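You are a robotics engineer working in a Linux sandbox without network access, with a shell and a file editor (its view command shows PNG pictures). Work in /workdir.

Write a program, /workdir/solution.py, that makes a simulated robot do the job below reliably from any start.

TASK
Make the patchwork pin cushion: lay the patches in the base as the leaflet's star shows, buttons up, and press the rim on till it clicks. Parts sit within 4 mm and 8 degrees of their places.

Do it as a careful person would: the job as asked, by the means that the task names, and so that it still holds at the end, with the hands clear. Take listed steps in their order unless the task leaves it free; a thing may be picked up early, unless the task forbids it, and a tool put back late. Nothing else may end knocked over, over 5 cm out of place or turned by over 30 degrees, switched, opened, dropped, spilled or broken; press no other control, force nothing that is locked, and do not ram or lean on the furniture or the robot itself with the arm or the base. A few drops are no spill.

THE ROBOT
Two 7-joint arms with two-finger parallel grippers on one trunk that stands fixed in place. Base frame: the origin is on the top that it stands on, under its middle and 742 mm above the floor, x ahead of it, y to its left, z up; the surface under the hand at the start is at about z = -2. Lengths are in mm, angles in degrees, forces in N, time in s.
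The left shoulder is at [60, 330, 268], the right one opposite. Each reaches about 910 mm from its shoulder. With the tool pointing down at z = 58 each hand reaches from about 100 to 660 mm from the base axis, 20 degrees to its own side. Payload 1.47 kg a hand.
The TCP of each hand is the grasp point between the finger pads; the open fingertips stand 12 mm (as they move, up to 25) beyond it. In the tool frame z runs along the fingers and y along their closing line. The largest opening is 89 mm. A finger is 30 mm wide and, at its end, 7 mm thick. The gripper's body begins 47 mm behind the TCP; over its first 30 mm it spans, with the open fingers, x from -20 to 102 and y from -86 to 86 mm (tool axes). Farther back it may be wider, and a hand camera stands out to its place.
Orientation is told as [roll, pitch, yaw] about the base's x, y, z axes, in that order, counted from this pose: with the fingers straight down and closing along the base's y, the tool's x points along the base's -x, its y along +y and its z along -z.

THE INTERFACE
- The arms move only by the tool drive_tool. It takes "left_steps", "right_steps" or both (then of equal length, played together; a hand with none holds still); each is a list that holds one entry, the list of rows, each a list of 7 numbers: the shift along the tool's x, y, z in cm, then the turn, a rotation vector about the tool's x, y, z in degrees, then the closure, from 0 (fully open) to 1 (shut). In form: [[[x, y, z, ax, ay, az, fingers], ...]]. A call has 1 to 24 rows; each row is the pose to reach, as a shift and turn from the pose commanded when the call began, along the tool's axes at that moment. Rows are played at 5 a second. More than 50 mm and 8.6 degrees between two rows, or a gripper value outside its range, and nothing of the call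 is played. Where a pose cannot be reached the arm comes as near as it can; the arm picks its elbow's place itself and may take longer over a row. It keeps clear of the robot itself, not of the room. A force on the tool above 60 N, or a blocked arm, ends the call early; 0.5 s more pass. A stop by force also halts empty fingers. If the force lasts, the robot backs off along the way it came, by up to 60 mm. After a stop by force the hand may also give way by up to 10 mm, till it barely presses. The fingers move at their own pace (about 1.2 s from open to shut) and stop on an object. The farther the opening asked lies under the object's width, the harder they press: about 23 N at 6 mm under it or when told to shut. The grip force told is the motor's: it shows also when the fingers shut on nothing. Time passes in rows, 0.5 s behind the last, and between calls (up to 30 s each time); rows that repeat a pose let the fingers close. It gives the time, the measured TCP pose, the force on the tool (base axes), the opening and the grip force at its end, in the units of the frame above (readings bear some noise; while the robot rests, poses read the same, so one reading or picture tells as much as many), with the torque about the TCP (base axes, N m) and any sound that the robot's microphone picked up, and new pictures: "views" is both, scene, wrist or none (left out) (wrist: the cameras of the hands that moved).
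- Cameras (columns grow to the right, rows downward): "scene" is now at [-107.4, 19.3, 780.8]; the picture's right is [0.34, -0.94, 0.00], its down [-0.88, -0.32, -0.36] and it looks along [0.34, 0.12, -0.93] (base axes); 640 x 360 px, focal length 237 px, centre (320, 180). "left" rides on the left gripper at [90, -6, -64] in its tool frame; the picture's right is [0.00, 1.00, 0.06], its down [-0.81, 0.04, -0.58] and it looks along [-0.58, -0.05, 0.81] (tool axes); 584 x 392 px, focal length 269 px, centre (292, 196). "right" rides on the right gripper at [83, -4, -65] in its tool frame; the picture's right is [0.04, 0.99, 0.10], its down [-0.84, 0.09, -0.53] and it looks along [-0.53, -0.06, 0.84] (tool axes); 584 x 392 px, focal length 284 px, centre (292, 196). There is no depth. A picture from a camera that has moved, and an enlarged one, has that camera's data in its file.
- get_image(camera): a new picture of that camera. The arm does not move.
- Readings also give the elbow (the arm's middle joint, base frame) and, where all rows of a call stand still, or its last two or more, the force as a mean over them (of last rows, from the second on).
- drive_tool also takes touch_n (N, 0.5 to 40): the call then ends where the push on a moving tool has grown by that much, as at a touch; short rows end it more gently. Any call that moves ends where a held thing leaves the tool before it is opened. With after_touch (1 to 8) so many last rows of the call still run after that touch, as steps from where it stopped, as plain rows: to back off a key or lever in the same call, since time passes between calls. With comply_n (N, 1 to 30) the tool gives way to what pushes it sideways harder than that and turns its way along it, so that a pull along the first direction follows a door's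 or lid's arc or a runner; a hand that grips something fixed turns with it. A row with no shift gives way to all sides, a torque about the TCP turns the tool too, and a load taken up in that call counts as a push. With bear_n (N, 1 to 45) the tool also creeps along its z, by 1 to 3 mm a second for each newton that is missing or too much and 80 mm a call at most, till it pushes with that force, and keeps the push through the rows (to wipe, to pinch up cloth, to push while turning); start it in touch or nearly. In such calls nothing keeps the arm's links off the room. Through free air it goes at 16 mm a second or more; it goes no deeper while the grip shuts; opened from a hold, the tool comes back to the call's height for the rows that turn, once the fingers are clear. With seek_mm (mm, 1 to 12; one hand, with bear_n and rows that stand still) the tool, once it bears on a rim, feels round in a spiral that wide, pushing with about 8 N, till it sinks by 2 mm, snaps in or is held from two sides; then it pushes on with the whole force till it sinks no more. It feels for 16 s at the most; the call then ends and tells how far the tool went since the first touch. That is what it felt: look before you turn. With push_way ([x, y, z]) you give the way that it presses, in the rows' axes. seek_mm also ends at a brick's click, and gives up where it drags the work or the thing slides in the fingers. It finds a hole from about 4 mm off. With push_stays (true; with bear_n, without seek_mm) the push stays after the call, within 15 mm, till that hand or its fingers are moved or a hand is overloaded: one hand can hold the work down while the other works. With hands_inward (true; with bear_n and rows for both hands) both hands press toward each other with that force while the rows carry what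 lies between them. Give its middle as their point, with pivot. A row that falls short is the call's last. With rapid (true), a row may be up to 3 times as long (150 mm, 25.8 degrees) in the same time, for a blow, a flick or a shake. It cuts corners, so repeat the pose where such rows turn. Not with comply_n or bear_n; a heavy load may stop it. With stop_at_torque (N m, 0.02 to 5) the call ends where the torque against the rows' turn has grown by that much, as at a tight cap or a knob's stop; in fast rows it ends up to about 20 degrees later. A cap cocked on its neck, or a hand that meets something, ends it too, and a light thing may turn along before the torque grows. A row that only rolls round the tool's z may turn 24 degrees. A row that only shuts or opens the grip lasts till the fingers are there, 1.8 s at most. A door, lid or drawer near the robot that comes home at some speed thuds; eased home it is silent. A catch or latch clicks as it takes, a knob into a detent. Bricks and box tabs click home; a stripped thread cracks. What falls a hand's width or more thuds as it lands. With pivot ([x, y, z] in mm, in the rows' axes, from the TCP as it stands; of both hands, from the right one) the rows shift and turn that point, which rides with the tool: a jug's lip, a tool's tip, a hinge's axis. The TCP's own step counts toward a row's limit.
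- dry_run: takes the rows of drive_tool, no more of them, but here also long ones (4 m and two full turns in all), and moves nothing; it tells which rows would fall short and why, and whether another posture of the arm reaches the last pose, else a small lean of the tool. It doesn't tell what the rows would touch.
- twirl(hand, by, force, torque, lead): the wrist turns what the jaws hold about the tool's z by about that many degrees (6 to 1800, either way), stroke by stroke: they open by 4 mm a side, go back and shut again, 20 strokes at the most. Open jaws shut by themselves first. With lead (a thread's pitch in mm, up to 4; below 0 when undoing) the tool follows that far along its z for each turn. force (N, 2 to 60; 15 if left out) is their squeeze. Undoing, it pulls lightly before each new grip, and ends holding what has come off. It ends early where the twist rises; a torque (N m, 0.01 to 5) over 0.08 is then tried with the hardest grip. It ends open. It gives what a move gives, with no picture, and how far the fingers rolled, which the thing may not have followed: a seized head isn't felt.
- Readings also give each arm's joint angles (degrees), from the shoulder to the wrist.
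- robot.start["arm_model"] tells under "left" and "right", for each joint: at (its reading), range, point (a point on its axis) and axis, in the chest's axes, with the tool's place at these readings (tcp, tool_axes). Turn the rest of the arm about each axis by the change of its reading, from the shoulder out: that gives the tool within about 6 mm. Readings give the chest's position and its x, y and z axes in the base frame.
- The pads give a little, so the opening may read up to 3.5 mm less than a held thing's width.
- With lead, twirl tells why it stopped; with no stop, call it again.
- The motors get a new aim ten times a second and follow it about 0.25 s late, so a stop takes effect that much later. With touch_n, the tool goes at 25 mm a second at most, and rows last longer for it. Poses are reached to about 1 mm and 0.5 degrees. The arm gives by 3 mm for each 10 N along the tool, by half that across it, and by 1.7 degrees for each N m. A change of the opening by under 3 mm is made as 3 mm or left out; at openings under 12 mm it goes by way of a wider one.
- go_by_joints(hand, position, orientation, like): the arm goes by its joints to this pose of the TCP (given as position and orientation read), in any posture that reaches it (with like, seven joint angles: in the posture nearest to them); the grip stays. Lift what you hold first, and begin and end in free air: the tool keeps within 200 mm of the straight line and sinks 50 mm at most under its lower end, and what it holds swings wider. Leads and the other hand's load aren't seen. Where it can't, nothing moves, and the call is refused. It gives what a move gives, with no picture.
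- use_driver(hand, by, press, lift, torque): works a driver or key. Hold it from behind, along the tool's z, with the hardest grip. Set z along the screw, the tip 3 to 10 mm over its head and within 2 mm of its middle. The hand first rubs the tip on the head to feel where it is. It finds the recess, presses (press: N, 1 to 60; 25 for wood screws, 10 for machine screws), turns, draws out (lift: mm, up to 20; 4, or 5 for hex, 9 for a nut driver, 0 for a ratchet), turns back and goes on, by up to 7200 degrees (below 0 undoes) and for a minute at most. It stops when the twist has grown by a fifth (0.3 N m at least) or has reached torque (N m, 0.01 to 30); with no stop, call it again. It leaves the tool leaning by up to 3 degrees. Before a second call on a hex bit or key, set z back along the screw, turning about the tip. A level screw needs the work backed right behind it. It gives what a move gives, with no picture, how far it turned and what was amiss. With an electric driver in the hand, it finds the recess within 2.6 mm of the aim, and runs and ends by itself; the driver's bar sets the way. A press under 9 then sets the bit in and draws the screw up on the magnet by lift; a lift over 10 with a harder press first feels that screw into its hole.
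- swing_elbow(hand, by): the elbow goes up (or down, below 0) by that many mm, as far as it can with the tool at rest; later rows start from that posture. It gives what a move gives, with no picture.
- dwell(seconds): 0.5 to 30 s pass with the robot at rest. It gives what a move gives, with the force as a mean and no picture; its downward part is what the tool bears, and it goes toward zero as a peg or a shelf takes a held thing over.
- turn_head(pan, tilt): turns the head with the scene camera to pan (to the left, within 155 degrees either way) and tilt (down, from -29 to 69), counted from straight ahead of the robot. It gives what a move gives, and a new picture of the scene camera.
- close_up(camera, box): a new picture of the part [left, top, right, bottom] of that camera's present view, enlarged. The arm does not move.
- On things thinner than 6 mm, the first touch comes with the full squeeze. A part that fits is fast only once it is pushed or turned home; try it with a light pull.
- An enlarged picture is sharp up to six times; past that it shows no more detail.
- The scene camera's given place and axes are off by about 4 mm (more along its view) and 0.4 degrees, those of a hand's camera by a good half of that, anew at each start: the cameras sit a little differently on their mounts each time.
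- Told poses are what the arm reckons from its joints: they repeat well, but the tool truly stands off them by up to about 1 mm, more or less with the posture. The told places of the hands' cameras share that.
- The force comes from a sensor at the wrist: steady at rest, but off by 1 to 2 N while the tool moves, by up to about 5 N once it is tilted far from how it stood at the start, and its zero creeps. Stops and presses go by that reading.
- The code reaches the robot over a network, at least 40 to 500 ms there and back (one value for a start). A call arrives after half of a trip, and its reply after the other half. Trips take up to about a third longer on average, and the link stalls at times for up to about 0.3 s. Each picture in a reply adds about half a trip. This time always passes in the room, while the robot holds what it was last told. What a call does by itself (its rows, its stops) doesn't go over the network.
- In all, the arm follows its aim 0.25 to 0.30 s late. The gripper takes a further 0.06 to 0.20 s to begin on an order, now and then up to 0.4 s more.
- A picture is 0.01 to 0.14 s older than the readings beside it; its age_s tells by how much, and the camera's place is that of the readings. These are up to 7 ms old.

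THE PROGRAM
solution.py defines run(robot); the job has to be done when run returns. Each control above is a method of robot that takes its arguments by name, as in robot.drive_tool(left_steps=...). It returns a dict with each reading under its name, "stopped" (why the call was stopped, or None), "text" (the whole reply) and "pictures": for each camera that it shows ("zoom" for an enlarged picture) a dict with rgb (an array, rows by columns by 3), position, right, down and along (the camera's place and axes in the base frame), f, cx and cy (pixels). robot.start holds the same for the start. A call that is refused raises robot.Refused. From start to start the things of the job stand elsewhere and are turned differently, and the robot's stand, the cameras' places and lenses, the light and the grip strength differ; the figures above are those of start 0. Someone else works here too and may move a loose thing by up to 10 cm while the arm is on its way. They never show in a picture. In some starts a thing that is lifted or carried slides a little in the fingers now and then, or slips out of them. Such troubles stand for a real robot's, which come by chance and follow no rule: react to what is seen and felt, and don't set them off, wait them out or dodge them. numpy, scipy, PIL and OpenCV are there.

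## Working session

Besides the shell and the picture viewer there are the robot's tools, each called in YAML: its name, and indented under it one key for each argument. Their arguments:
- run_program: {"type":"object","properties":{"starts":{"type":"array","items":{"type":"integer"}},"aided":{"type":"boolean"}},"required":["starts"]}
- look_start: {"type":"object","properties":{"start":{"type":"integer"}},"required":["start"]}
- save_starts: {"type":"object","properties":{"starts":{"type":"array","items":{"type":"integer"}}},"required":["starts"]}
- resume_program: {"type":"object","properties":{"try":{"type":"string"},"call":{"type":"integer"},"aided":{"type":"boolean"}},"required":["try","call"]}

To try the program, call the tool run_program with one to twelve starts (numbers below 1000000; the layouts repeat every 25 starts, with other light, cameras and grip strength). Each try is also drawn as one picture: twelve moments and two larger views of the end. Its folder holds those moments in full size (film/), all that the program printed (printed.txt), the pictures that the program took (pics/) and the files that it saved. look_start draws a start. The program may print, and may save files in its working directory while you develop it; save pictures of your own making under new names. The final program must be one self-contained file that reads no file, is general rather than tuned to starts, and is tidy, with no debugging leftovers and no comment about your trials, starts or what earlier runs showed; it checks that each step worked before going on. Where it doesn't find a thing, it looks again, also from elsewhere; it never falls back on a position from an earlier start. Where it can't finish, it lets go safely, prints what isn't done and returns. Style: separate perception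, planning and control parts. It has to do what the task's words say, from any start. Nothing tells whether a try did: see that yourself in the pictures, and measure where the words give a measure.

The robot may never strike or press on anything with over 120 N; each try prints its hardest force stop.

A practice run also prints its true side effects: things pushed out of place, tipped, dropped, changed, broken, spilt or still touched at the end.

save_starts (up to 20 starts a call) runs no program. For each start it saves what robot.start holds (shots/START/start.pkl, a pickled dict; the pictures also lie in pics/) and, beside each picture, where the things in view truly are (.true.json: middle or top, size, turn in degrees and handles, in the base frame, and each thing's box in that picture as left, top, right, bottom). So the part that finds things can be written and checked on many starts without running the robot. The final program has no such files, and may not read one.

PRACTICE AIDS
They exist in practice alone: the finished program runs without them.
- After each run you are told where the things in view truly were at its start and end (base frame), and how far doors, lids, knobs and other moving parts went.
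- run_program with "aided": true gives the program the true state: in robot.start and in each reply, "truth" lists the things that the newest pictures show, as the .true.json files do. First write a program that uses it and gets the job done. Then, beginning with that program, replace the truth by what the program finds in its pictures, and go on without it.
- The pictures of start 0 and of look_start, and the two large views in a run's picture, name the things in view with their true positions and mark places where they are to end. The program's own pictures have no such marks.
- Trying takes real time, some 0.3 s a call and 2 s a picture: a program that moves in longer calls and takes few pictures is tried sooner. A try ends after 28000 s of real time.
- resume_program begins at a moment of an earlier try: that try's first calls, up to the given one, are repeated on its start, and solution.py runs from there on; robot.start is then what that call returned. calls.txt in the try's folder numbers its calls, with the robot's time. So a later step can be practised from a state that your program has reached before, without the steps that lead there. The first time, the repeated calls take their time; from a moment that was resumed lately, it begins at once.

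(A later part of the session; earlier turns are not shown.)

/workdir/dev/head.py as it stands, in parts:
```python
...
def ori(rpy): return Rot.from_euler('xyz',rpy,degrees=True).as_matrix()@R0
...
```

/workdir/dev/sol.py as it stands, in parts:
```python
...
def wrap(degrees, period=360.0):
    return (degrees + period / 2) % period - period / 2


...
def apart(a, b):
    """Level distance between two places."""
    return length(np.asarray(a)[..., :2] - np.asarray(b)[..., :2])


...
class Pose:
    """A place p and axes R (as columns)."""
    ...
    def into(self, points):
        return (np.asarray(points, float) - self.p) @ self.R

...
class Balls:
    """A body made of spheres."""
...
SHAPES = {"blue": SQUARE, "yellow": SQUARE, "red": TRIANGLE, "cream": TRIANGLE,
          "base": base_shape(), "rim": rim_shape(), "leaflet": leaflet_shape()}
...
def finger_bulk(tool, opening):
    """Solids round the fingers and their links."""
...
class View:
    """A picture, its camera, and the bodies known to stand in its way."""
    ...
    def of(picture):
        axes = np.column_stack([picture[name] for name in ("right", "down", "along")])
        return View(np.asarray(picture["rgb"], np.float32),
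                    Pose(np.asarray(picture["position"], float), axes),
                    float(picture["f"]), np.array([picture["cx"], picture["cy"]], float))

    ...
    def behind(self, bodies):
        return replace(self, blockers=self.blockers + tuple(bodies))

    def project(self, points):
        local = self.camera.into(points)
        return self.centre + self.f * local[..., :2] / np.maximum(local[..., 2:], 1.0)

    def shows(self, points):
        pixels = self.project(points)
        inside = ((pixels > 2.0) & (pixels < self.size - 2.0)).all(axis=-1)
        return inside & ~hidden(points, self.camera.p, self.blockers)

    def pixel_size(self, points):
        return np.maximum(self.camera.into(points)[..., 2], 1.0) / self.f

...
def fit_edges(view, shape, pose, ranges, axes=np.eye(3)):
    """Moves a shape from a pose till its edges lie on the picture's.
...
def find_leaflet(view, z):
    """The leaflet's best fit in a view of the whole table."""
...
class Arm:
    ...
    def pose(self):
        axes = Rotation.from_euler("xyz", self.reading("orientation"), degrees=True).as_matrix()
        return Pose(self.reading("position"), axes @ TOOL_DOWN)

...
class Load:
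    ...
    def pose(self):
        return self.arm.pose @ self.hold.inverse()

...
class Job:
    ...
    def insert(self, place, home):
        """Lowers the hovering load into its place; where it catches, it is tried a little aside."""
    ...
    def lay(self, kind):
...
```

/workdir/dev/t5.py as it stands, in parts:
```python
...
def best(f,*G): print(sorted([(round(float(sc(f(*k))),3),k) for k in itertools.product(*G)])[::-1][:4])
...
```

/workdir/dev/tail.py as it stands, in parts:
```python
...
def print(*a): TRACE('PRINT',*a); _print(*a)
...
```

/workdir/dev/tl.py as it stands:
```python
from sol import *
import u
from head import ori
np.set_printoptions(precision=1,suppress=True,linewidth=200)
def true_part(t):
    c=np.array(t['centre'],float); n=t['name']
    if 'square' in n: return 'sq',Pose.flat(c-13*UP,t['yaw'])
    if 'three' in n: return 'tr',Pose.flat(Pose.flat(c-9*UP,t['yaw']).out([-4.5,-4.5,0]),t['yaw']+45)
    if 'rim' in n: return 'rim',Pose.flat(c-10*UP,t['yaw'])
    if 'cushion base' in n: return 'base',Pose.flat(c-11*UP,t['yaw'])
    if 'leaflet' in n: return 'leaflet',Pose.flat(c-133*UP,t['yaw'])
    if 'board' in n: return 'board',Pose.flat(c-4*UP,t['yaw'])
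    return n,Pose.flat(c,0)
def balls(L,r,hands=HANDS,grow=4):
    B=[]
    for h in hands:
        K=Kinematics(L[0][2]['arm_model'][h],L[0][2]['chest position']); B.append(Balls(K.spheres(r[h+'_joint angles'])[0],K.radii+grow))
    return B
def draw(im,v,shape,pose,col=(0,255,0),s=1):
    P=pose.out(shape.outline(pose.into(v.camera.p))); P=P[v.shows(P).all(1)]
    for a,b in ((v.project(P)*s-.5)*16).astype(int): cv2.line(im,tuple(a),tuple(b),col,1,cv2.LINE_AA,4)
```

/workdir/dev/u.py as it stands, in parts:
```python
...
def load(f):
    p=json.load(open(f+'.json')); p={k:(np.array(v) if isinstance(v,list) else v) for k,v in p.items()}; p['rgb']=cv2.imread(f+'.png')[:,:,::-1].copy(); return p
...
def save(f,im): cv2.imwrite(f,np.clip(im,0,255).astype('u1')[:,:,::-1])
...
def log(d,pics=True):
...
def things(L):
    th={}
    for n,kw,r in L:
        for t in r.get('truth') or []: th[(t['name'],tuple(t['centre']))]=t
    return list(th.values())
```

run_program:
  starts: [49,26,27,29,31,32,33,34,35,36,37,40]
  aided: true

```text
start 49: the program ran to its end; ended at 35 s after 25 calls; force stops 0; side effects: none; picture: runs/024_start49/film.png
truly, at the start (base frame, mm): square patch middle [418.0, 265.0, 11.0], turned -74.0 degrees; square patch middle [187.0, 392.0, 11.0], turned -84.0 degrees; square patch middle [403.0, 349.0, 11.0], turned -75.0 degrees; square patch middle [219.0, -169.0, 5.0], turned -7.0 degrees; square patch middle [286.0, 409.0, 11.0], turned -83.0 degrees; three-cornered patch middle [197.0, 318.0, 7.0], turned -76.0 degrees; three-cornered patch middle [188.0, -8.0, -1.0], turned -32.0 degrees; three-cornered patch middle [382.0, 433.0, 7.0], turned -83.0 degrees; three-cornered patch middle [295.0, 335.0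, 7.0], turned -75.0 degrees; three-cornered patch middle [219.0, 226.0, 7.0], turned 96.0 degrees; three-cornered patch middle [163.0, -344.0, -1.0], turned -119.0 degrees; three-cornered patch middle [324.0, 245.0, 7.0], turned 98.0 degrees; cushion rim middle [499.0, -211.0, 7.0], turned -52.0 degrees; pin cushion leaflet middle [593.0, 225.0, 123.0], turned -79.0 degrees; weighted cushion base middle [303.0, 87.0, 9.0], turned -80.0 degrees; brown project board middle [347.0, 95.0, -6.0], turned -80.0 degrees
truly, at the end (base frame, mm): square patch middle [418.0, 265.0, 11.0], turned -74.0 degrees; square patch middle [403.0, 349.0, 11.0], turned -75.0 degrees; square patch middle [219.0, -169.0, 5.0], turned -7.0 degrees; square patch middle [286.0, 409.0, 11.0], turned -83.0 degrees; three-cornered patch middle [188.0, -8.0, -1.0], turned -32.0 degrees; three-cornered patch middle [382.0, 433.0, 7.0], turned -83.0 degrees; three-cornered patch middle [295.0, 335.0, 7.0], turned -75.0 degrees; three-cornered patch middle [219.0, 226.0, 7.0], turned 96.0 degrees; three-cornered patch middle [324.0, 245.0, 7.0], turned 98.0 degrees; three-cornered patch middle [759.0, 116.0, -1.0], turned -167.0 degrees; cushion rim middle [499.0, -211.0, 7.0], turned -52.0 degrees

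start 26: the program crashed; ended at 13 s after 6 calls; force stops 0; side effects: none; picture: runs/024_start26/film.png
truly, at the start (base frame, mm): square patch middle [456.0, 30.0, 13.0], turned -73.0 degrees; square patch middle [224.0, 155.0, 13.0], turned -83.0 degrees; square patch middle [440.0, 114.0, 13.0], turned -74.0 degrees; square patch middle [197.0, -470.0, 5.0], turned 77.0 degrees; square patch middle [322.0, 173.0, 13.0], turned -82.0 degrees; three-cornered patch middle [234.0, 81.0, 9.0], turned -75.0 degrees; three-cornered patch middle [303.0, -303.0, 9.0], turned -77.0 degrees; three-cornered patch middle [419.0, 198.0, 9.0], turned -82.0 degrees; three-cornered patch middle [332.0, 99.0, 9.0], turned -74.0 degrees; three-cornered patch middle [257.0, -11.0, 9.0], turned 97.0 degrees; three-cornered patch middle [328.0, -396.0, 9.0], turned 104.0 degrees; three-cornered patch middle [362.0, 9.0, 9.0], turned 99.0 degrees; three-cornered patch middle [479.0, -57.0, 9.0], turned 105.0 degrees; cushion rim middle [520.0, -388.0, 10.0], turned -70.0 degrees; weighted cushion base middle [342.0, -149.0, 12.0], turned -79.0 degrees; brown project board middle [386.0, -140.0, -3.0], turned -79.0 degrees
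truly, at the end (base frame, mm): square patch middle [456.0, 30.0, 13.0], turned -73.0 degrees; square patch middle [224.0, 155.0, 13.0], turned -83.0 degrees; square patch middle [440.0, 114.0, 13.0], turned -74.0 degrees; square patch middle [197.0, -470.0, 5.0], turned 77.0 degrees; square patch middle [322.0, 173.0, 13.0], turned -82.0 degrees; three-cornered patch middle [234.0, 81.0, 9.0], turned -75.0 degrees; three-cornered patch middle [303.0, -303.0, 9.0], turned -77.0 degrees; three-cornered patch middle [419.0, 198.0, 9.0], turned -82.0 degrees; three-cornered patch middle [332.0, 99.0, 9.0], turned -74.0 degrees; three-cornered patch middle [257.0, -11.0, 9.0], turned 97.0 degrees; three-cornered patch middle [328.0, -396.0, 9.0], turned 104.0 degrees; three-cornered patch middle [362.0, 9.0, 9.0], turned 99.0 degrees; three-cornered patch middle [479.0, -57.0, 9.0], turned 105.0 degrees; cushion rim middle [520.0, -388.0, 10.0], turned -70.0 degrees
Traceback (most recent call last):
  File "solution.py", line 2003, in run
    _run(Logged(robot))
    ~~~~^^^^^^^^^^^^^^^
  File "solution.py", line 1977, in run
    lf=g('leaflet')[0].raised(-133); sc.leaflet=lf; sc.table=lf.p[2]
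       ~~~~~~~~~~~~^^^
IndexError: list index out of range

start 27: the program ran to its end; ended at 36 s after 27 calls; force stops 0; side effects: none; picture: runs/024_start27/film.png
truly, at the start (base frame, mm): square patch middle [469.0, 128.0, 14.0], turned -43.0 degrees; square patch middle [584.0, -333.0, 14.0], turned 74.0 degrees; square patch middle [400.0, -212.0, 14.0], turned 83.0 degrees; square patch middle [864.0, 228.0, 6.0], turned -107.0 degrees; square patch middle [487.0, -312.0, 14.0], turned 75.0 degrees; three-cornered patch middle [604.0, -261.0, 10.0], turned 82.0 degrees; three-cornered patch middle [687.0, 120.0, 10.0], turned 80.0 degrees; three-cornered patch middle [258.0, -273.0, 2.0], turned 41.0 degrees; three-cornered patch middle [506.0, -240.0, 10.0], turned 83.0 degrees; three-cornered patch middle [617.0, -167.0, 10.0], turned -106.0 degrees; three-cornered patch middle [927.0, 301.0, 2.0], turned -23.0 degrees; three-cornered patch middle [513.0, -146.0, 10.0], turned -104.0 degrees; three-cornered patch middle [430.0, -39.0, 10.0], turned -98.0 degrees; cushion rim middle [515.0, 272.0, 11.0], turned -107.0 degrees; pin cushion leaflet middle [249.0, -12.0, 126.0], turned 82.0 degrees; brown project board middle [548.0, 2.0, -2.0], turned 78.0 degrees
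truly, at the end (base frame, mm): square patch middle [469.0, 128.0, 14.0], turned -43.0 degrees; square patch middle [584.0, -333.0, 14.0], turned 74.0 degrees; square patch middle [400.0, -212.0, 14.0], turned 83.0 degrees; square patch middle [864.0, 228.0, 6.0], turned -107.0 degrees; square patch middle [487.0, -312.0, 14.0], turned 75.0 degrees; three-cornered patch middle [604.0, -261.0, 10.0], turned 82.0 degrees; three-cornered patch middle [687.0, 120.0, 10.0], turned 80.0 degrees; three-cornered patch middle [506.0, -240.0, 10.0], turned 83.0 degrees; three-cornered patch middle [617.0, -167.0, 10.0], turned -106.0 degrees; three-cornered patch middle [927.0, 301.0, 2.0], turned -23.0 degrees; three-cornered patch middle [513.0, -146.0, 10.0], turned -104.0 degrees; three-cornered patch middle [430.0, -39.0, 10.0], turned -98.0 degrees; cushion rim middle [515.0, 272.0, 11.0], turned -107.0 degrees

start 29: the program ran to its end; ended at 41 s after 24 calls; force stops 0; side effects: none; picture: runs/024_start29/film.png
truly, at the start (base frame, mm): square patch middle [412.0, 234.0, 13.0], turned -74.0 degrees; square patch middle [396.0, 317.0, 13.0], turned -75.0 degrees; square patch middle [151.0, -221.0, 5.0], turned -132.0 degrees; square patch middle [279.0, 377.0, 13.0], turned -83.0 degrees; three-cornered patch middle [190.0, 285.0, 9.0], turned -76.0 degrees; three-cornered patch middle [258.0, -99.0, 9.0], turned -78.0 degrees; three-cornered patch middle [375.0, 402.0, 9.0], turned -83.0 degrees; three-cornered patch middle [288.0, 303.0, 9.0], turned -75.0 degrees; three-cornered patch middle [213.0, 193.0, 9.0], turned 96.0 degrees; three-cornered patch middle [192.0, -341.0, 1.0], turned -140.0 degrees; three-cornered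 patch middle [318.0, 213.0, 9.0], turned 98.0 degrees; three-cornered patch middle [435.0, 146.0, 9.0], turned 104.0 degrees; cushion rim middle [483.0, -205.0, 10.0], turned 37.0 degrees; brown project board middle [341.0, 63.0, -4.0], turned -80.0 degrees; pin cushion leaflet middle [620.0, 186.0, 125.0], turned -84.0 degrees; weighted cushion base middle [297.0, 55.0, 11.0], turned -80.0 degrees
truly, at the end (base frame, mm): square patch middle [412.0, 234.0, 13.0], turned -74.0 degrees; square patch middle [396.0, 317.0, 13.0], turned -75.0 degrees; square patch middle [151.0, -221.0, 5.0], turned -132.0 degrees; three-cornered patch middle [258.0, -99.0, 9.0], turned -78.0 degrees; three-cornered patch middle [375.0, 402.0, 9.0], turned -83.0 degrees; three-cornered patch middle [192.0, -341.0, 1.0], turned -140.0 degrees; three-cornered patch middle [318.0, 213.0, 9.0], turned 98.0 degrees; three-cornered patch middle [435.0, 146.0, 9.0], turned 104.0 degrees; cushion rim middle [483.0, -205.0, 10.0], turned 37.0 degrees

start 31: the program ran to its end; ended at 37 s after 25 calls; force stops 0; side effects: none; picture: runs/024_start31/film.png
truly, at the start (base frame, mm): square patch middle [388.0, -101.0, 15.0], turned 82.0 degrees; square patch middle [545.0, -312.0, 15.0], turned 72.0 degrees; square patch middle [367.0, -183.0, 15.0], turned 81.0 degrees; square patch middle [919.0, 184.0, 7.0], turned 160.0 degrees; square patch middle [448.0, -287.0, 15.0], turned 73.0 degrees; three-cornered patch middle [568.0, -240.0, 11.0], turned 80.0 degrees; three-cornered patch middle [668.0, 136.0, 11.0], turned 78.0 degrees; three-cornered patch middle [350.0, -268.0, 11.0], turned 73.0 degrees; three-cornered patch middle [471.0, -215.0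, 11.0], turned 81.0 degrees; three-cornered patch middle [585.0, -148.0, 11.0], turned -108.0 degrees; three-cornered patch middle [853.0, 323.0, 3.0], turned 2.0 degrees; three-cornered patch middle [482.0, -121.0, 11.0], turned -106.0 degrees; three-cornered patch middle [404.0, -11.0, 11.0], turned -100.0 degrees; cushion rim middle [519.0, 305.0, 12.0], turned 77.0 degrees; pin cushion leaflet middle [225.0, 4.0, 127.0], turned 77.0 degrees; weighted cushion base middle [567.0, 13.0, 14.0], turned 76.0 degrees
truly, at the end (base frame, mm): square patch middle [388.0, -101.0, 15.0], turned 82.0 degrees; square patch middle [545.0, -312.0, 15.0], turned 72.0 degrees; square patch middle [367.0, -183.0, 15.0], turned 81.0 degrees; square patch middle [919.0, 184.0, 7.0], turned 160.0 degrees; square patch middle [448.0, -287.0, 15.0], turned 73.0 degrees; three-cornered patch middle [568.0, -240.0, 11.0], turned 80.0 degrees; three-cornered patch middle [668.0, 136.0, 11.0], turned 78.0 degrees; three-cornered patch middle [350.0, -268.0, 11.0], turned 73.0 degrees; three-cornered patch middle [471.0, -215.0, 11.0], turned 81.0 degrees; three-cornered patch middle [585.0, -148.0, 11.0], turned -108.0 degrees; three-cornered patch middle [853.0, 323.0, 3.0], turned 2.0 degrees; three-cornered patch middle [482.0, -121.0, 11.0], turned -106.0 degrees; three-cornered patch middle [404.0, -11.0, 11.0], turned -100.0 degrees; cushion rim middle [519.0, 305.0, 12.0], turned 77.0 degrees

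start 32: the program ran to its end; ended at 51 s after 27 calls; force stops 0; side effects: none; picture: runs/024_start32/film.png
truly, at the start (base frame, mm): square patch middle [407.0, -120.0, 19.0], turned 90.0 degrees; square patch middle [595.0, -305.0, 19.0], turned 80.0 degrees; square patch middle [399.0, -205.0, 19.0], turned 89.0 degrees; square patch middle [887.0, 229.0, 11.0], turned -53.0 degrees; square patch middle [496.0, -295.0, 19.0], turned 81.0 degrees; three-cornered patch middle [606.0, -231.0, 15.0], turned 88.0 degrees; three-cornered patch middle [648.0, 157.0, 15.0], turned 86.0 degrees; three-cornered patch middle [396.0, -291.0, 15.0], turned 81.0 degrees; three-cornered patch middle [507.0, -221.0, 15.0], turned 89.0 degrees; three-cornered patch middle [680.0, -121.0, 7.0], turned 126.0 degrees; three-cornered patch middle [770.0, 274.0, 7.0], turned -74.0 degrees; three-cornered patch middle [504.0, -126.0, 15.0], turned -98.0 degrees; three-cornered patch middle [410.0, -29.0, 15.0], turned -92.0 degrees; cushion rim middle [478.0, 371.0, 15.0], turned -93.0 degrees; pin cushion leaflet middle [240.0, -73.0, 131.0], turned 85.0 degrees; brown project board middle [522.0, 24.0, 2.0], turned 84.0 degrees
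truly, at the end (base frame, mm): square patch middle [407.0, -120.0, 19.0], turned 90.0 degrees; square patch middle [595.0, -305.0, 19.0], turned 80.0 degrees; square patch middle [399.0, -205.0, 19.0], turned 89.0 degrees; square patch middle [887.0, 229.0, 11.0], turned -53.0 degrees; square patch middle [496.0, -295.0, 19.0], turned 81.0 degrees; three-cornered patch middle [606.0, -231.0, 15.0], turned 88.0 degrees; three-cornered patch middle [648.0, 157.0, 15.0], turned 86.0 degrees; three-cornered patch middle [396.0, -291.0, 15.0], turned 81.0 degrees; three-cornered patch middle [507.0, -221.0, 15.0], turned 89.0 degrees; three-cornered patch middle [680.0, -121.0, 7.0], turned 126.0 degrees; three-cornered patch middle [770.0, 274.0, 7.0], turned -74.0 degrees; three-cornered patch middle [504.0, -126.0, 15.0], turned -98.0 degrees; three-cornered patch middle [410.0, -29.0, 15.0], turned -92.0 degrees; cushion rim middle [478.0, 371.0, 15.0], turned -93.0 degrees

start 33: the program ran to its end; ended at 34 s after 25 calls; force stops 0; side effects: none; picture: runs/024_start33/film.png
truly, at the start (base frame, mm): square patch middle [390.0, 227.0, 12.0], turned -77.0 degrees; square patch middle [165.0, 364.0, 12.0], turned -87.0 degrees; square patch middle [379.0, 311.0, 12.0], turned -78.0 degrees; square patch middle [33.0, -214.0, 4.0], turned -54.0 degrees; square patch middle [264.0, 377.0, 12.0], turned -86.0 degrees; three-cornered patch middle [171.0, 290.0, 8.0], turned -79.0 degrees; three-cornered patch middle [219.0, -97.0, 8.0], turned -81.0 degrees; three-cornered patch middle [362.0, 397.0, 8.0], turned -86.0 degrees; three-cornered patch middle [270.0, 303.0, 8.0], turned -78.0 degrees; three-cornered patch middle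 [189.0, 197.0, 8.0], turned 93.0 degrees; three-cornered patch middle [122.0, -217.0, 0.0], turned 73.0 degrees; three-cornered patch middle [295.0, 211.0, 8.0], turned 95.0 degrees; three-cornered patch middle [408.0, 138.0, 8.0], turned 101.0 degrees; cushion rim middle [431.0, -176.0, 9.0], turned 101.0 degrees; pin cushion leaflet middle [569.0, 194.0, 124.0], turned -79.0 degrees; weighted cushion base middle [266.0, 55.0, 10.0], turned -83.0 degrees
truly, at the end (base frame, mm): square patch middle [390.0, 227.0, 12.0], turned -77.0 degrees; square patch middle [379.0, 311.0, 12.0], turned -78.0 degrees; square patch middle [264.0, 377.0, 12.0], turned -86.0 degrees; three-cornered patch middle [219.0, -97.0, 8.0], turned -81.0 degrees; three-cornered patch middle [362.0, 397.0, 8.0], turned -86.0 degrees; three-cornered patch middle [270.0, 303.0, 8.0], turned -78.0 degrees; three-cornered patch middle [122.0, -217.0, 0.0], turned 73.0 degrees; three-cornered patch middle [295.0, 211.0, 8.0], turned 95.0 degrees; three-cornered patch middle [408.0, 138.0, 8.0], turned 101.0 degrees; cushion rim middle [431.0, -176.0, 9.0], turned 101.0 degrees

start 34: the program ran to its end; ended at 38 s after 25 calls; force stops 0; side effects: none; picture: runs/024_start34/film.png
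truly, at the start (base frame, mm): square patch middle [413.0, 198.0, 14.0], turned 30.0 degrees; square patch middle [582.0, -246.0, 14.0], turned 79.0 degrees; square patch middle [388.0, -141.0, 14.0], turned 88.0 degrees; square patch middle [900.0, 314.0, 6.0], turned 139.0 degrees; square patch middle [483.0, -234.0, 14.0], turned 80.0 degrees; three-cornered patch middle [595.0, -173.0, 10.0], turned 87.0 degrees; three-cornered patch middle [646.0, 213.0, 10.0], turned 85.0 degrees; three-cornered patch middle [383.0, -228.0, 10.0], turned 80.0 degrees; three-cornered patch middle [496.0, -161.0, 10.0], turned 88.0 degrees; three-cornered patch middle [601.0, -79.0, 10.0], turned -101.0 degrees; three-cornered patch middle [753.0, 302.0, 2.0], turned -116.0 degrees; three-cornered patch middle [495.0, -66.0, 10.0], turned -99.0 degrees; three-cornered patch middle [404.0, 34.0, 10.0], turned -93.0 degrees; cushion rim middle [467.0, 360.0, 11.0], turned 82.0 degrees; pin cushion leaflet middle [213.0, -3.0, 126.0], turned 89.0 degrees; weighted cushion base middle [562.0, 79.0, 12.0], turned 83.0 degrees
truly, at the end (base frame, mm): square patch middle [413.0, 198.0, 14.0], turned 30.0 degrees; square patch middle [582.0, -246.0, 14.0], turned 79.0 degrees; square patch middle [388.0, -141.0, 14.0], turned 88.0 degrees; square patch middle [900.0, 314.0, 6.0], turned 139.0 degrees; square patch middle [483.0, -234.0, 14.0], turned 80.0 degrees; three-cornered patch middle [595.0, -173.0, 10.0], turned 87.0 degrees; three-cornered patch middle [646.0, 213.0, 10.0], turned 85.0 degrees; three-cornered patch middle [383.0, -228.0, 10.0], turned 80.0 degrees; three-cornered patch middle [496.0, -161.0, 10.0], turned 88.0 degrees; three-cornered patch middle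 [601.0, -79.0, 10.0], turned -101.0 degrees; three-cornered patch middle [753.0, 302.0, 2.0], turned -116.0 degrees; three-cornered patch middle [495.0, -66.0, 10.0], turned -99.0 degrees; three-cornered patch middle [404.0, 34.0, 10.0], turned -93.0 degrees; cushion rim middle [467.0, 360.0, 11.0], turned 82.0 degrees

start 35: the program ran to its end; ended at 27 s after 24 calls; force stops 0; side effects: none; picture: runs/024_start35/film.png
truly, at the start (base frame, mm): square patch middle [454.0, 160.0, 15.0], turned -85.0 degrees; square patch middle [251.0, 327.0, 15.0], turned -95.0 degrees; square patch middle [455.0, 245.0, 15.0], turned -86.0 degrees; square patch middle [-1.0, -224.0, 7.0], turned 86.0 degrees; square patch middle [351.0, 326.0, 15.0], turned -94.0 degrees; three-cornered patch middle [246.0, 253.0, 11.0], turned -87.0 degrees; three-cornered patch middle [180.0, -206.0, 3.0], turned 168.0 degrees; three-cornered patch middle [450.0, 332.0, 11.0], turned -94.0 degrees; three-cornered patch middle [346.0, 252.0, 11.0], turned -86.0 degrees; three-cornered patch middle [252.0, 158.0, 11.0], turned 85.0 degrees; three-cornered patch middle [96.0, -231.0, 3.0], turned 96.0 degrees; three-cornered patch middle [358.0, 158.0, 11.0], turned 87.0 degrees; three-cornered patch middle [460.0, 70.0, 11.0], turned 93.0 degrees; cushion rim middle [447.0, -304.0, 11.0], turned -5.0 degrees; pin cushion leaflet middle [647.0, 93.0, 127.0], turned -92.0 degrees; brown project board middle [353.0, 6.0, -2.0], turned -91.0 degrees
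truly, at the end (base frame, mm): square patch middle [454.0, 160.0, 15.0], turned -85.0 degrees; square patch middle [455.0, 245.0, 15.0], turned -86.0 degrees; square patch middle [351.0, 326.0, 15.0], turned -94.0 degrees; three-cornered patch middle [180.0, -206.0, 3.0], turned 168.0 degrees; three-cornered patch middle [450.0, 332.0, 11.0], turned -94.0 degrees; three-cornered patch middle [346.0, 252.0, 11.0], turned -86.0 degrees; three-cornered patch middle [358.0, 158.0, 11.0], turned 87.0 degrees; three-cornered patch middle [460.0, 70.0, 11.0], turned 93.0 degrees; cushion rim middle [447.0, -304.0, 11.0], turned -5.0 degrees

start 36: the program ran to its end; ended at 28 s after 23 calls; force stops 0; side effects: none; picture: runs/024_start36/film.png
truly, at the start (base frame, mm): square patch middle [336.0, -167.0, 14.0], turned 36.0 degrees; square patch middle [296.0, -428.0, 14.0], turned 26.0 degrees; square patch middle [262.0, -210.0, 14.0], turned 35.0 degrees; square patch middle [906.0, -355.0, 6.0], turned -93.0 degrees; square patch middle [246.0, -341.0, 14.0], turned 27.0 degrees; three-cornered patch middle [363.0, -393.0, 10.0], turned 34.0 degrees; three-cornered patch middle [672.0, -292.0, 2.0], turned 61.0 degrees; three-cornered patch middle [190.0, -258.0, 10.0], turned 27.0 degrees; three-cornered patch middle [313.0, -307.0, 10.0], turned 35.0 degrees; three-cornered patch middle [441.0, -341.0, 10.0], turned -154.0 degrees; three-cornered patch middle [890.0, -189.0, 2.0], turned -72.0 degrees; three-cornered patch middle [387.0, -249.0, 10.0], turned -152.0 degrees; three-cornered patch middle [411.0, -116.0, 10.0], turned -146.0 degrees; cushion rim middle [756.0, 4.0, 11.0], turned -9.0 degrees; pin cushion leaflet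 middle [357.0, 74.0, 126.0], turned 27.0 degrees; brown project board middle [520.0, -176.0, -3.0], turned 30.0 degrees
truly, at the end (base frame, mm): square patch middle [296.0, -428.0, 14.0], turned 26.0 degrees; square patch middle [906.0, -355.0, 6.0], turned -93.0 degrees; three-cornered patch middle [363.0, -393.0, 10.0], turned 34.0 degrees; three-cornered patch middle [672.0, -292.0, 2.0], turned 61.0 degrees; three-cornered patch middle [190.0, -258.0, 10.0], turned 27.0 degrees; three-cornered patch middle [441.0, -341.0, 10.0], turned -154.0 degrees; three-cornered patch middle [890.0, -189.0, 2.0], turned -72.0 degrees; three-cornered patch middle [387.0, -249.0, 10.0], turned -152.0 degrees; three-cornered patch middle [411.0, -116.0, 10.0], turned -146.0 degrees; cushion rim middle [756.0, 4.0, 11.0], turned -9.0 degrees
truly, parts that move: hole punch lever turns from 0 (shut) to 60 (open) degrees: -0 at the start, -0 to -0 on the way, -0 at the end; crank pencil sharpener crank turns from 0 (shut) to 360 (open) degrees: 0 at the start, 0 to 0 on the way, 0 at the end

start 37: the program ran to its end; ended at 36 s after 25 calls; force stops 0; side effects: none; picture: runs/024_start37/film.png
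truly, at the start (base frame, mm): square patch middle [446.0, -163.0, 18.0], turned 90.0 degrees; square patch middle [634.0, -348.0, 18.0], turned 80.0 degrees; square patch middle [438.0, -248.0, 18.0], turned 89.0 degrees; square patch middle [793.0, 200.0, 10.0], turned -134.0 degrees; square patch middle [534.0, -338.0, 18.0], turned 81.0 degrees; three-cornered patch middle [645.0, -274.0, 14.0], turned 88.0 degrees; three-cornered patch middle [686.0, 114.0, 14.0], turned 86.0 degrees; three-cornered patch middle [434.0, -335.0, 14.0], turned 81.0 degrees; three-cornered patch middle [545.0, -264.0, 14.0], turned 89.0 degrees; three-cornered patch middle [648.0, -180.0, 14.0], turned -100.0 degrees; three-cornered patch middle [865.0, 316.0, 6.0], turned 98.0 degrees; three-cornered patch middle [542.0, -169.0, 14.0], turned -98.0 degrees; three-cornered patch middle [448.0, -73.0, 14.0], turned -92.0 degrees; cushion rim middle [523.0, 335.0, 14.0], turned -78.0 degrees; pin cushion leaflet middle [264.0, -44.0, 130.0], turned 90.0 degrees; brown project board middle [561.0, -19.0, 1.0], turned 84.0 degrees
truly, at the end (base frame, mm): square patch middle [446.0, -163.0, 18.0], turned 90.0 degrees; square patch middle [634.0, -348.0, 18.0], turned 80.0 degrees; square patch middle [438.0, -248.0, 18.0], turned 89.0 degrees; square patch middle [793.0, 200.0, 10.0], turned -134.0 degrees; square patch middle [534.0, -338.0, 18.0], turned 81.0 degrees; three-cornered patch middle [645.0, -274.0, 14.0], turned 88.0 degrees; three-cornered patch middle [686.0, 114.0, 14.0], turned 86.0 degrees; three-cornered patch middle [434.0, -335.0, 14.0], turned 81.0 degrees; three-cornered patch middle [545.0, -264.0, 14.0], turned 89.0 degrees; three-cornered patch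 middle [648.0, -180.0, 14.0], turned -100.0 degrees; three-cornered patch middle [865.0, 316.0, 6.0], turned 98.0 degrees; three-cornered patch middle [542.0, -169.0, 14.0], turned -98.0 degrees; three-cornered patch middle [448.0, -73.0, 14.0], turned -92.0 degrees; cushion rim middle [523.0, 335.0, 14.0], turned -78.0 degrees

start 40: the program ran to its end; ended at 30 s after 24 calls; force stops 0; side effects: none; picture: runs/024_start40/film.png
truly, at the start (base frame, mm): square patch middle [342.0, -154.0, 15.0], turned 17.0 degrees; square patch middle [259.0, -170.0, 15.0], turned 16.0 degrees; square patch middle [838.0, -504.0, 7.0], turned 36.0 degrees; square patch middle [200.0, -289.0, 15.0], turned 8.0 degrees; three-cornered patch middle [293.0, -376.0, 11.0], turned 15.0 degrees; three-cornered patch middle [740.0, -353.0, 3.0], turned 65.0 degrees; three-cornered patch middle [175.0, -192.0, 11.0], turned 8.0 degrees; three-cornered patch middle [274.0, -279.0, 11.0], turned 16.0 degrees; three-cornered patch middle [385.0, -352.0, 11.0], turned -173.0 degrees; three-cornered patch middle [840.0, -397.0, 3.0], turned 144.0 degrees; three-cornered patch middle [364.0, -248.0, 11.0], turned -171.0 degrees; three-cornered patch middle [430.0, -130.0, 11.0], turned -165.0 degrees; cushion rim middle [742.0, -73.0, 12.0], turned -166.0 degrees; pin cushion leaflet middle [352.0, 35.0, 127.0], turned 9.0 degrees; brown project board middle [513.0, -223.0, -2.0], turned 11.0 degrees; weighted cushion base middle [522.0, -267.0, 13.0], turned 11.0 degrees
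truly, at the end (base frame, mm): square patch middle [342.0, -154.0, 15.0], turned 17.0 degrees; square patch middle [219.0, -387.0, 15.0], turned 7.0 degrees; square patch middle [259.0, -170.0, 15.0], turned 16.0 degrees; square patch middle [838.0, -504.0, 7.0], turned 36.0 degrees; three-cornered patch middle [293.0, -376.0, 11.0], turned 15.0 degrees; three-cornered patch middle [274.0, -279.0, 11.0], turned 16.0 degrees; three-cornered patch middle [385.0, -352.0, 11.0], turned -173.0 degrees; three-cornered patch middle [364.0, -248.0, 11.0], turned -171.0 degrees; three-cornered patch middle [430.0, -130.0, 11.0], turned -165.0 degrees; cushion rim middle [742.0, -73.0, 12.0], turned -166.0 degrees
truly, parts that move: hole punch lever turns from 0 (shut) to 60 (open) degrees: -0 at the start, -0 to -0 on the way, -0 at the end; crank pencil sharpener crank turns from 0 (shut) to 360 (open) degrees: 0 at the start, 0 to 0 on the way, 0 at the end
```

```bash
cd /workdir && python - <<'E'
import sys,glob; sys.path.insert(0,'dev')
from tl import *
T=[]
for d in sorted(glob.glob('runs/02[34]*')):
    L=u.log(d); seen=set()
    for t in u.things(L):
        if ('patch' in t['name'] or 'rim' in t['name']) and t.get('tilt',0)>1 and t['name'] not in seen:
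            seen.add(t['name']); print(d,{k:v for k,v in t.items() if k!='box'})
            c=np.array(t['centre']); best=[]
            for n,kw,r in L:
                for p in r.get('pictures',{}).values():
                    if p['file'] is None: continue
                    v=View.of(p)
                    if v.shows(c[None])[0] and any(x['centre']==t['centre'] for x in r['truth']): best.append((float(v.pixel_size(c)),v))
            best.sort(key=lambda x:x[0])
            for s,v in best[:2]:
                q=v.project(c); k=s*2.5
                T.append(cv2.warpAffine(v.rgb,np.array([[k,0,150-k*q[0]],[0,k,150-k*q[1]]]),(300,300),flags=cv2.INTER_CUBIC))
u.save('dev/m.png',np.vstack([np.hstack(T[0::2]),np.hstack(T[1::2])]))
E
```

```text
runs/023_start39 {'name': 'square patch', 'centre': [519.0, 260.0, 10.0], 'size': [47.0, 47.0, 26.0], 'yaw': 141.0, 'tilt': 10, 'foot_top_z': [-8.0, 28.0]}
runs/023_start44 {'name': 'cushion rim', 'centre': [535.0, -413.0, 17.0], 'size': [181.0, 181.0, 20.0], 'yaw': 82.0, 'tilt': 4, 'foot_top_z': [-1.0, 34.0]}
runs/023_start47 {'name': 'square patch', 'centre': [205.0, -322.0, 14.0], 'size': [47.0, 47.0, 26.0], 'yaw': -30.0, 'tilt': 8, 'foot_top_z': [-4.0, 31.0]}
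runs/023_start47 {'name': 'cushion rim', 'centre': [432.0, -243.0, 17.0], 'size': [181.0, 181.0, 20.0], 'yaw': 120.0, 'tilt': 4, 'foot_top_z': [-1.0, 34.0]}
runs/023_start48 {'name': 'square patch', 'centre': [159.0, -195.0, 6.0], 'size': [47.0, 47.0, 26.0], 'yaw': -66.0, 'tilt': 10, 'foot_top_z': [-12.0, 25.0]}
runs/024_start32 {'name': 'cushion rim', 'centre': [478.0, 371.0, 15.0], 'size': [181.0, 181.0, 20.0], 'yaw': -93.0, 'tilt': 3, 'foot_top_z': [-2.0, 31.0]}
runs/024_start35 {'name': 'cushion rim', 'centre': [447.0, -304.0, 11.0], 'size': [181.0, 181.0, 20.0], 'yaw': -5.0, 'tilt': 3, 'foot_top_z': [-6.0, 28.0]}
runs/024_start37 {'name': 'cushion rim', 'centre': [523.0, 335.0, 14.0], 'size': [181.0, 181.0, 20.0], 'yaw': -78.0, 'tilt': 5, 'foot_top_z': [-3.0, 32.0]}
runs/024_start49 {'name': 'square patch', 'centre': [219.0, -169.0, 5.0], 'size': [47.0, 47.0, 26.0], 'yaw': -7.0, 'tilt': 11, 'foot_top_z': [-14.0, 23.0]}
runs/024_start49 {'name': 'cushion rim', 'centre': [499.0, -211.0, 7.0], 'size': [181.0, 181.0, 20.0], 'yaw': -52.0, 'tilt': 4, 'foot_top_z': [-10.0, 23.0]}
```

View /workdir/dev/m.png

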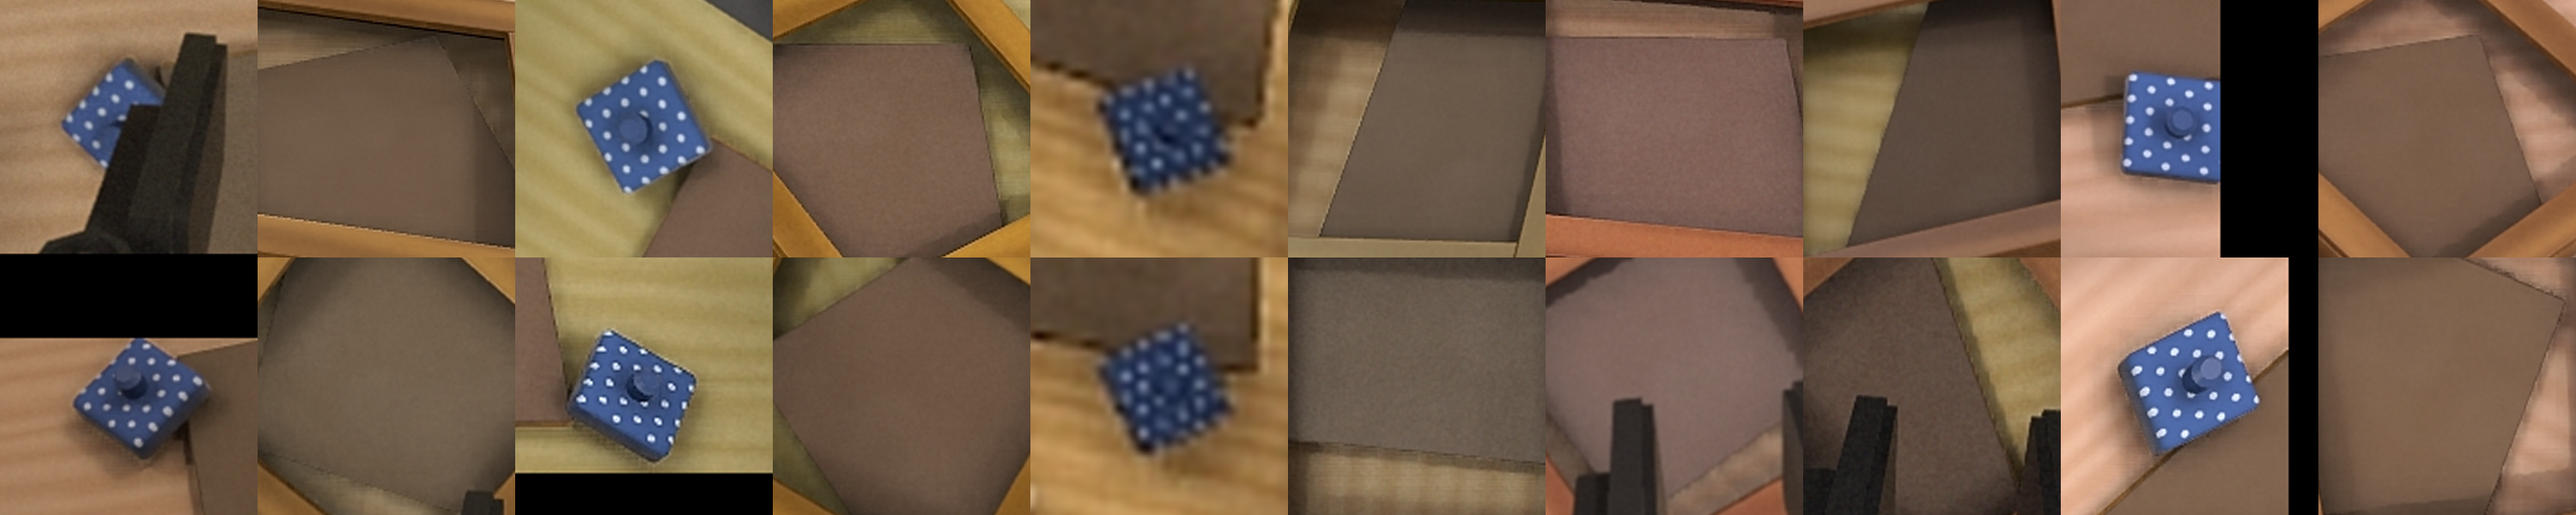

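```bash
cd /workdir && cat > dev/ds.py <<'E'
import sys,glob; sys.path.insert(0,'/workdir/dev')
from tl import *
import sol
F=sol._fmt
sol.TRACE=lambda *a:None
import pickle,os
def layouts():
    if os.path.exists('/tmp/lay.pkl'): return pickle.load(open('/tmp/lay.pkl','rb'))
    D={}
    import json
    for n in range(65):
        for f in glob.glob(f'/workdir/shots/{n}/pics/*.true.json'):
            j=json.load(open(f)); D.setdefault(n%25,[]).extend(j if isinstance(j,list) else j.get('things',[]))
    for d in glob.glob('/workdir/runs/02[234]*'):
        D[int(d.split('start')[1])%25]+=u.things(u.log(d,False)[:22])
    for n in D:
        K=[]
        for t in D[n]:
            if not any(k['name']==t['name'] and apart(k['centre'],t['centre'])<10 for k in K): K.append(t)
        D[n]=K
    pickle.dump(D,open('/tmp/lay.pkl','wb')); return D
LAY=layouts()
def surveys(pat='02[234]*'):
    for d in sorted(glob.glob('/workdir/runs/'+pat)):
        L=u.log(d); s=int(d.split('start')[1]); T=[true_part(t) for t in LAY[s%25]]
        i=[k for k,l in enumerate(L) if l[0]=='turn_head'][0]; B=balls(L,L[i][2]); V=[View.of(L[i][2]['pictures']['scene']).behind(B)]
        k=i+1
        while k<len(L) and L[k][0]=='close_up': V.append(View.of(L[k][2]['pictures']['zoom']).behind(B)); k+=1
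        H=[]; last={}
        for j,(n,kw,r) in enumerate(L[:27]):
            last.update(r)
            if j>=k and n=='close_up' and kw['camera']!='scene' and '022' not in d:
                h=kw['camera']; tool=Pose(np.array(last[h+'_position']),ori(last[h+'_orientation']))
                H.append(View.of(r['pictures']['zoom']).behind(finger_bulk(tool,last[h+'_opening'])+[Balls(b.middles[:11],b.radii[:11]) for b in balls(L,last)]))
        yield s,T,V,H
E
cat > /tmp/l.py <<'E'
import sys; sys.path.insert(0,'/workdir/dev')
from ds import *
import time
S=SHAPES['leaflet']
for s,T,V,H in surveys():
    if s%2!=int(sys.argv[1]): continue
    lf=dict(T)['leaflet']; t=time.time()
    r=find_leaflet(V[0],-3.); t=time.time()-t
    a=fit_edges(V[0],S,lf,(20,20,6,0,0,3)); e=lambda f:'%s %.0f s%.2f v%.2f'%(lf.into(f.pose.p).round(),wrap(f.pose.yaw-lf.yaw),f.score,f.seen)
    o=[e(r),e(a)]
    if len(V)>1: o+=[e(fit_edges(V[1],S,p,(15, 30, 8, 0, 0, 4),p.R)) for p in (r.pose,a.pose)]
    print(s,'%.0fs'%t,' | '.join(o),flush=True)
E
export OMP_NUM_THREADS=1 OPENBLAS_NUM_THREADS=1; python -c "
import sys; sys.path.insert(0,'dev')
from ds import *
print({n:sum('patch' in t['name'] for t in LAY[n]) for n in LAY})"; python /tmp/l.py 0 > /tmp/o0 & python /tmp/l.py 1 > /tmp/o1; wait; cat /tmp/o0 /tmp/o1 | sort -n
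```

```text
{0: 13, 1: 13, 2: 13, 3: 13, 4: 13, 5: 13, 6: 13, 7: 13, 8: 13, 9: 13, 10: 13, 11: 13, 12: 13, 13: 13, 14: 13, 15: 13, 16: 13, 17: 13, 18: 13, 19: 11, 20: 13, 21: 13, 22: 13, 23: 13, 24: 12}
1 7s [6. 5. 8.] -1 s0.79 v1.00 | [15. 12.  1.] -0 s0.75 v1.00 | [6. 6. 7.] -1 s0.78 v1.00 | [6. 6. 7.] -1 s0.78 v1.00
2 7s [-6.  2.  3.] -0 s0.72 v1.00 | [-6.  2.  1.] -0 s0.72 v1.00 | [-6.  2.  3.] -0 s0.78 v1.00 | [-6.  2.  3.] -0 s0.78 v1.00
4 7s [ 5. -4.  9.] 0 s0.79 v1.00 | [ 8. 10. -1.] -1 s0.71 v1.00 | [ 5. -2.  7.] -0 s0.78 v1.00 | [ 5. -2.  7.] -0 s0.78 v1.00
6 8s [-3. -1.  3.] -0 s0.64 v1.00 | [-3. -1.  1.] 0 s0.64 v1.00 | [-4. -0.  5.] -0 s0.72 v1.00 | [-4. -1.  5.] -0 s0.72 v1.00
7 7s [ 3. -6. -1.] -1 s0.66 v1.00 | [ 3. -6. -0.] -0 s0.65 v1.00 | [ 2. -4.  3.] -0 s0.76 v1.00 | [ 2. -4.  3.] -0 s0.76 v1.00
8 8s [ 2. 21.  5.] -3 s0.66 v1.00 | [ 2. 25.  3.] -2 s0.66 v1.00 | [-5. 47.  2.] -4 s0.64 v1.00 | [-5. 47.  1.] -4 s0.63 v1.00
9 7s [-3. -2.  1.] -0 s0.69 v1.00 | [-3. -3. -0.] -0 s0.69 v1.00 | [-2. -3. -0.] -0 s0.75 v1.00 | [-2. -3. -1.] -0 s0.75 v1.00
10 7s [-7. -4.  6.] 1 s0.80 v1.00 | [-7. -3.  5.] 1 s0.80 v1.00 | [-7. -4.  6.] 1 s0.80 v1.00 | [-7. -4.  6.] 1 s0.80 v1.00
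11 7s [-7. -0.  3.] -0 s0.72 v1.00 | [-6. -1. -1.] -0 s0.73 v1.00 | [-8. -1.  4.] -0 s0.72 v1.00 | [-7. -1.  2.] -0 s0.73 v1.00
12 7s [-2.  4.  3.] 0 s0.65 v1.00 | [-2.  4.  3.] 0 s0.64 v1.00 | [-2.  6.  9.] -0 s0.75 v1.00 | [-2.  6.  9.] -0 s0.75 v1.00
13 7s [ 1. -0. -3.] -0 s0.74 v1.00 | [ 1.  0. -2.] -0 s0.73 v1.00 | [0. 1. 2.] -0 s0.82 v1.00 | [0. 1. 2.] -0 s0.82 v1.00
15 7s [ -8. -47.   2.] -0 s0.64 v1.00 | [-2. -7. -1.] 0 s0.60 v1.00 | [ -5. -47.  -6.] -0 s0.55 v1.00 | [-2. -6. -3.] 1 s0.52 v1.00
25 8s [ 5.  5. -7.] -1 s0.68 v1.00 | [ 3. -4. -1.] -0 s0.68 v1.00 | [  3.  14. -13.] -1 s0.66 v1.00 | [ 2. -2. -3.] 0 s0.64 v1.00
28 8s [-8. 28. -7.] 3 s0.68 v1.00 | [-6. 23. -4.] 2 s0.64 v1.00 | [ -4.  20. -15.] 1 s0.66 v1.00 | [-4. 23. -7.] 1 s0.61 v1.00
30 7s [ 4. 18. -3.] -2 s0.68 v1.00 | [ 5. 16. -2.] -2 s0.68 v1.00 | [3. 7. 5.] -0 s0.73 v1.00 | [3. 7. 5.] -0 s0.73 v1.00
39 8s [-2.  3.  1.] 0 s0.69 v0.78 | [-2.  3. -0.] 0 s0.69 v0.78 | [-1.  3. -1.] 0 s0.64 v0.78 | [-1.  3. -1.] 0 s0.64 v0.78
41 8s [-4. -7.  2.] -0 s0.67 v1.00 | [-4. -7.  1.] -0 s0.67 v1.00 | [-3. -6.  4.] -0 s0.76 v1.00 | [-3. -6.  4.] -0 s0.76 v1.00
42 7s [ 8. 35.  4.] -3 s0.63 v1.00 | [ 5.  2. -3.] 0 s0.57 v1.00 | [-3. 45. -4.] -3 s0.65 v1.00 | [  6.  13. -18.] -0 s0.71 v1.00
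44 7s [ 6. 50. -1.] -4 s0.61 v1.00 | [ 1.  4. -2.] 1 s0.57 v1.00 | [ 5. 56. -8.] -2 s0.53 v1.00 | [ 2. 17. -6.] -0 s0.54 v1.00
46 7s [  1. -10.   2.] -1 s0.67 v1.00 | [ 1. -9.  1.] -0 s0.67 v1.00 | [ 1. -8.  1.] -0 s0.66 v1.00 | [ 1. -8.  1.] -0 s0.66 v1.00Traceback (most recent call last):
  File "/tmp/l.py", line 7, in <module>
    lf=dict(T)['leaflet']; t=time.time()
       ~~~~~~~^^^^^^^^^^^
KeyError: 'leaflet'
Traceback (most recent call last):
  File "/tmp/l.py", line 7, in <module>
    lf=dict(T)['leaflet']; t=time.time()
       ~~~~~~~^^^^^^^^^^^
KeyError: 'leaflet'
```

```bash
cd /workdir && cat > /tmp/l2.py <<'E'
import sys; sys.path.insert(0,'/workdir/dev')
from ds import *
S=SHAPES['leaflet']; I=[]
for s,T,V,H in surveys():
    if s not in (8,28,42,44,15,25): continue
    lf=dict(T)['leaflet']; im=cv2.resize(V[1].rgb,None,fx=1.4,fy=1.4).astype('u1')
    draw(im,V[1],S,lf,s=1.4); I.append(im)
u.save('dev/m.png',np.vstack([np.hstack(I[i:i+2]) for i in (0,2,4)]))
E
python /tmp/l2.py
```

```text
(no output)
```

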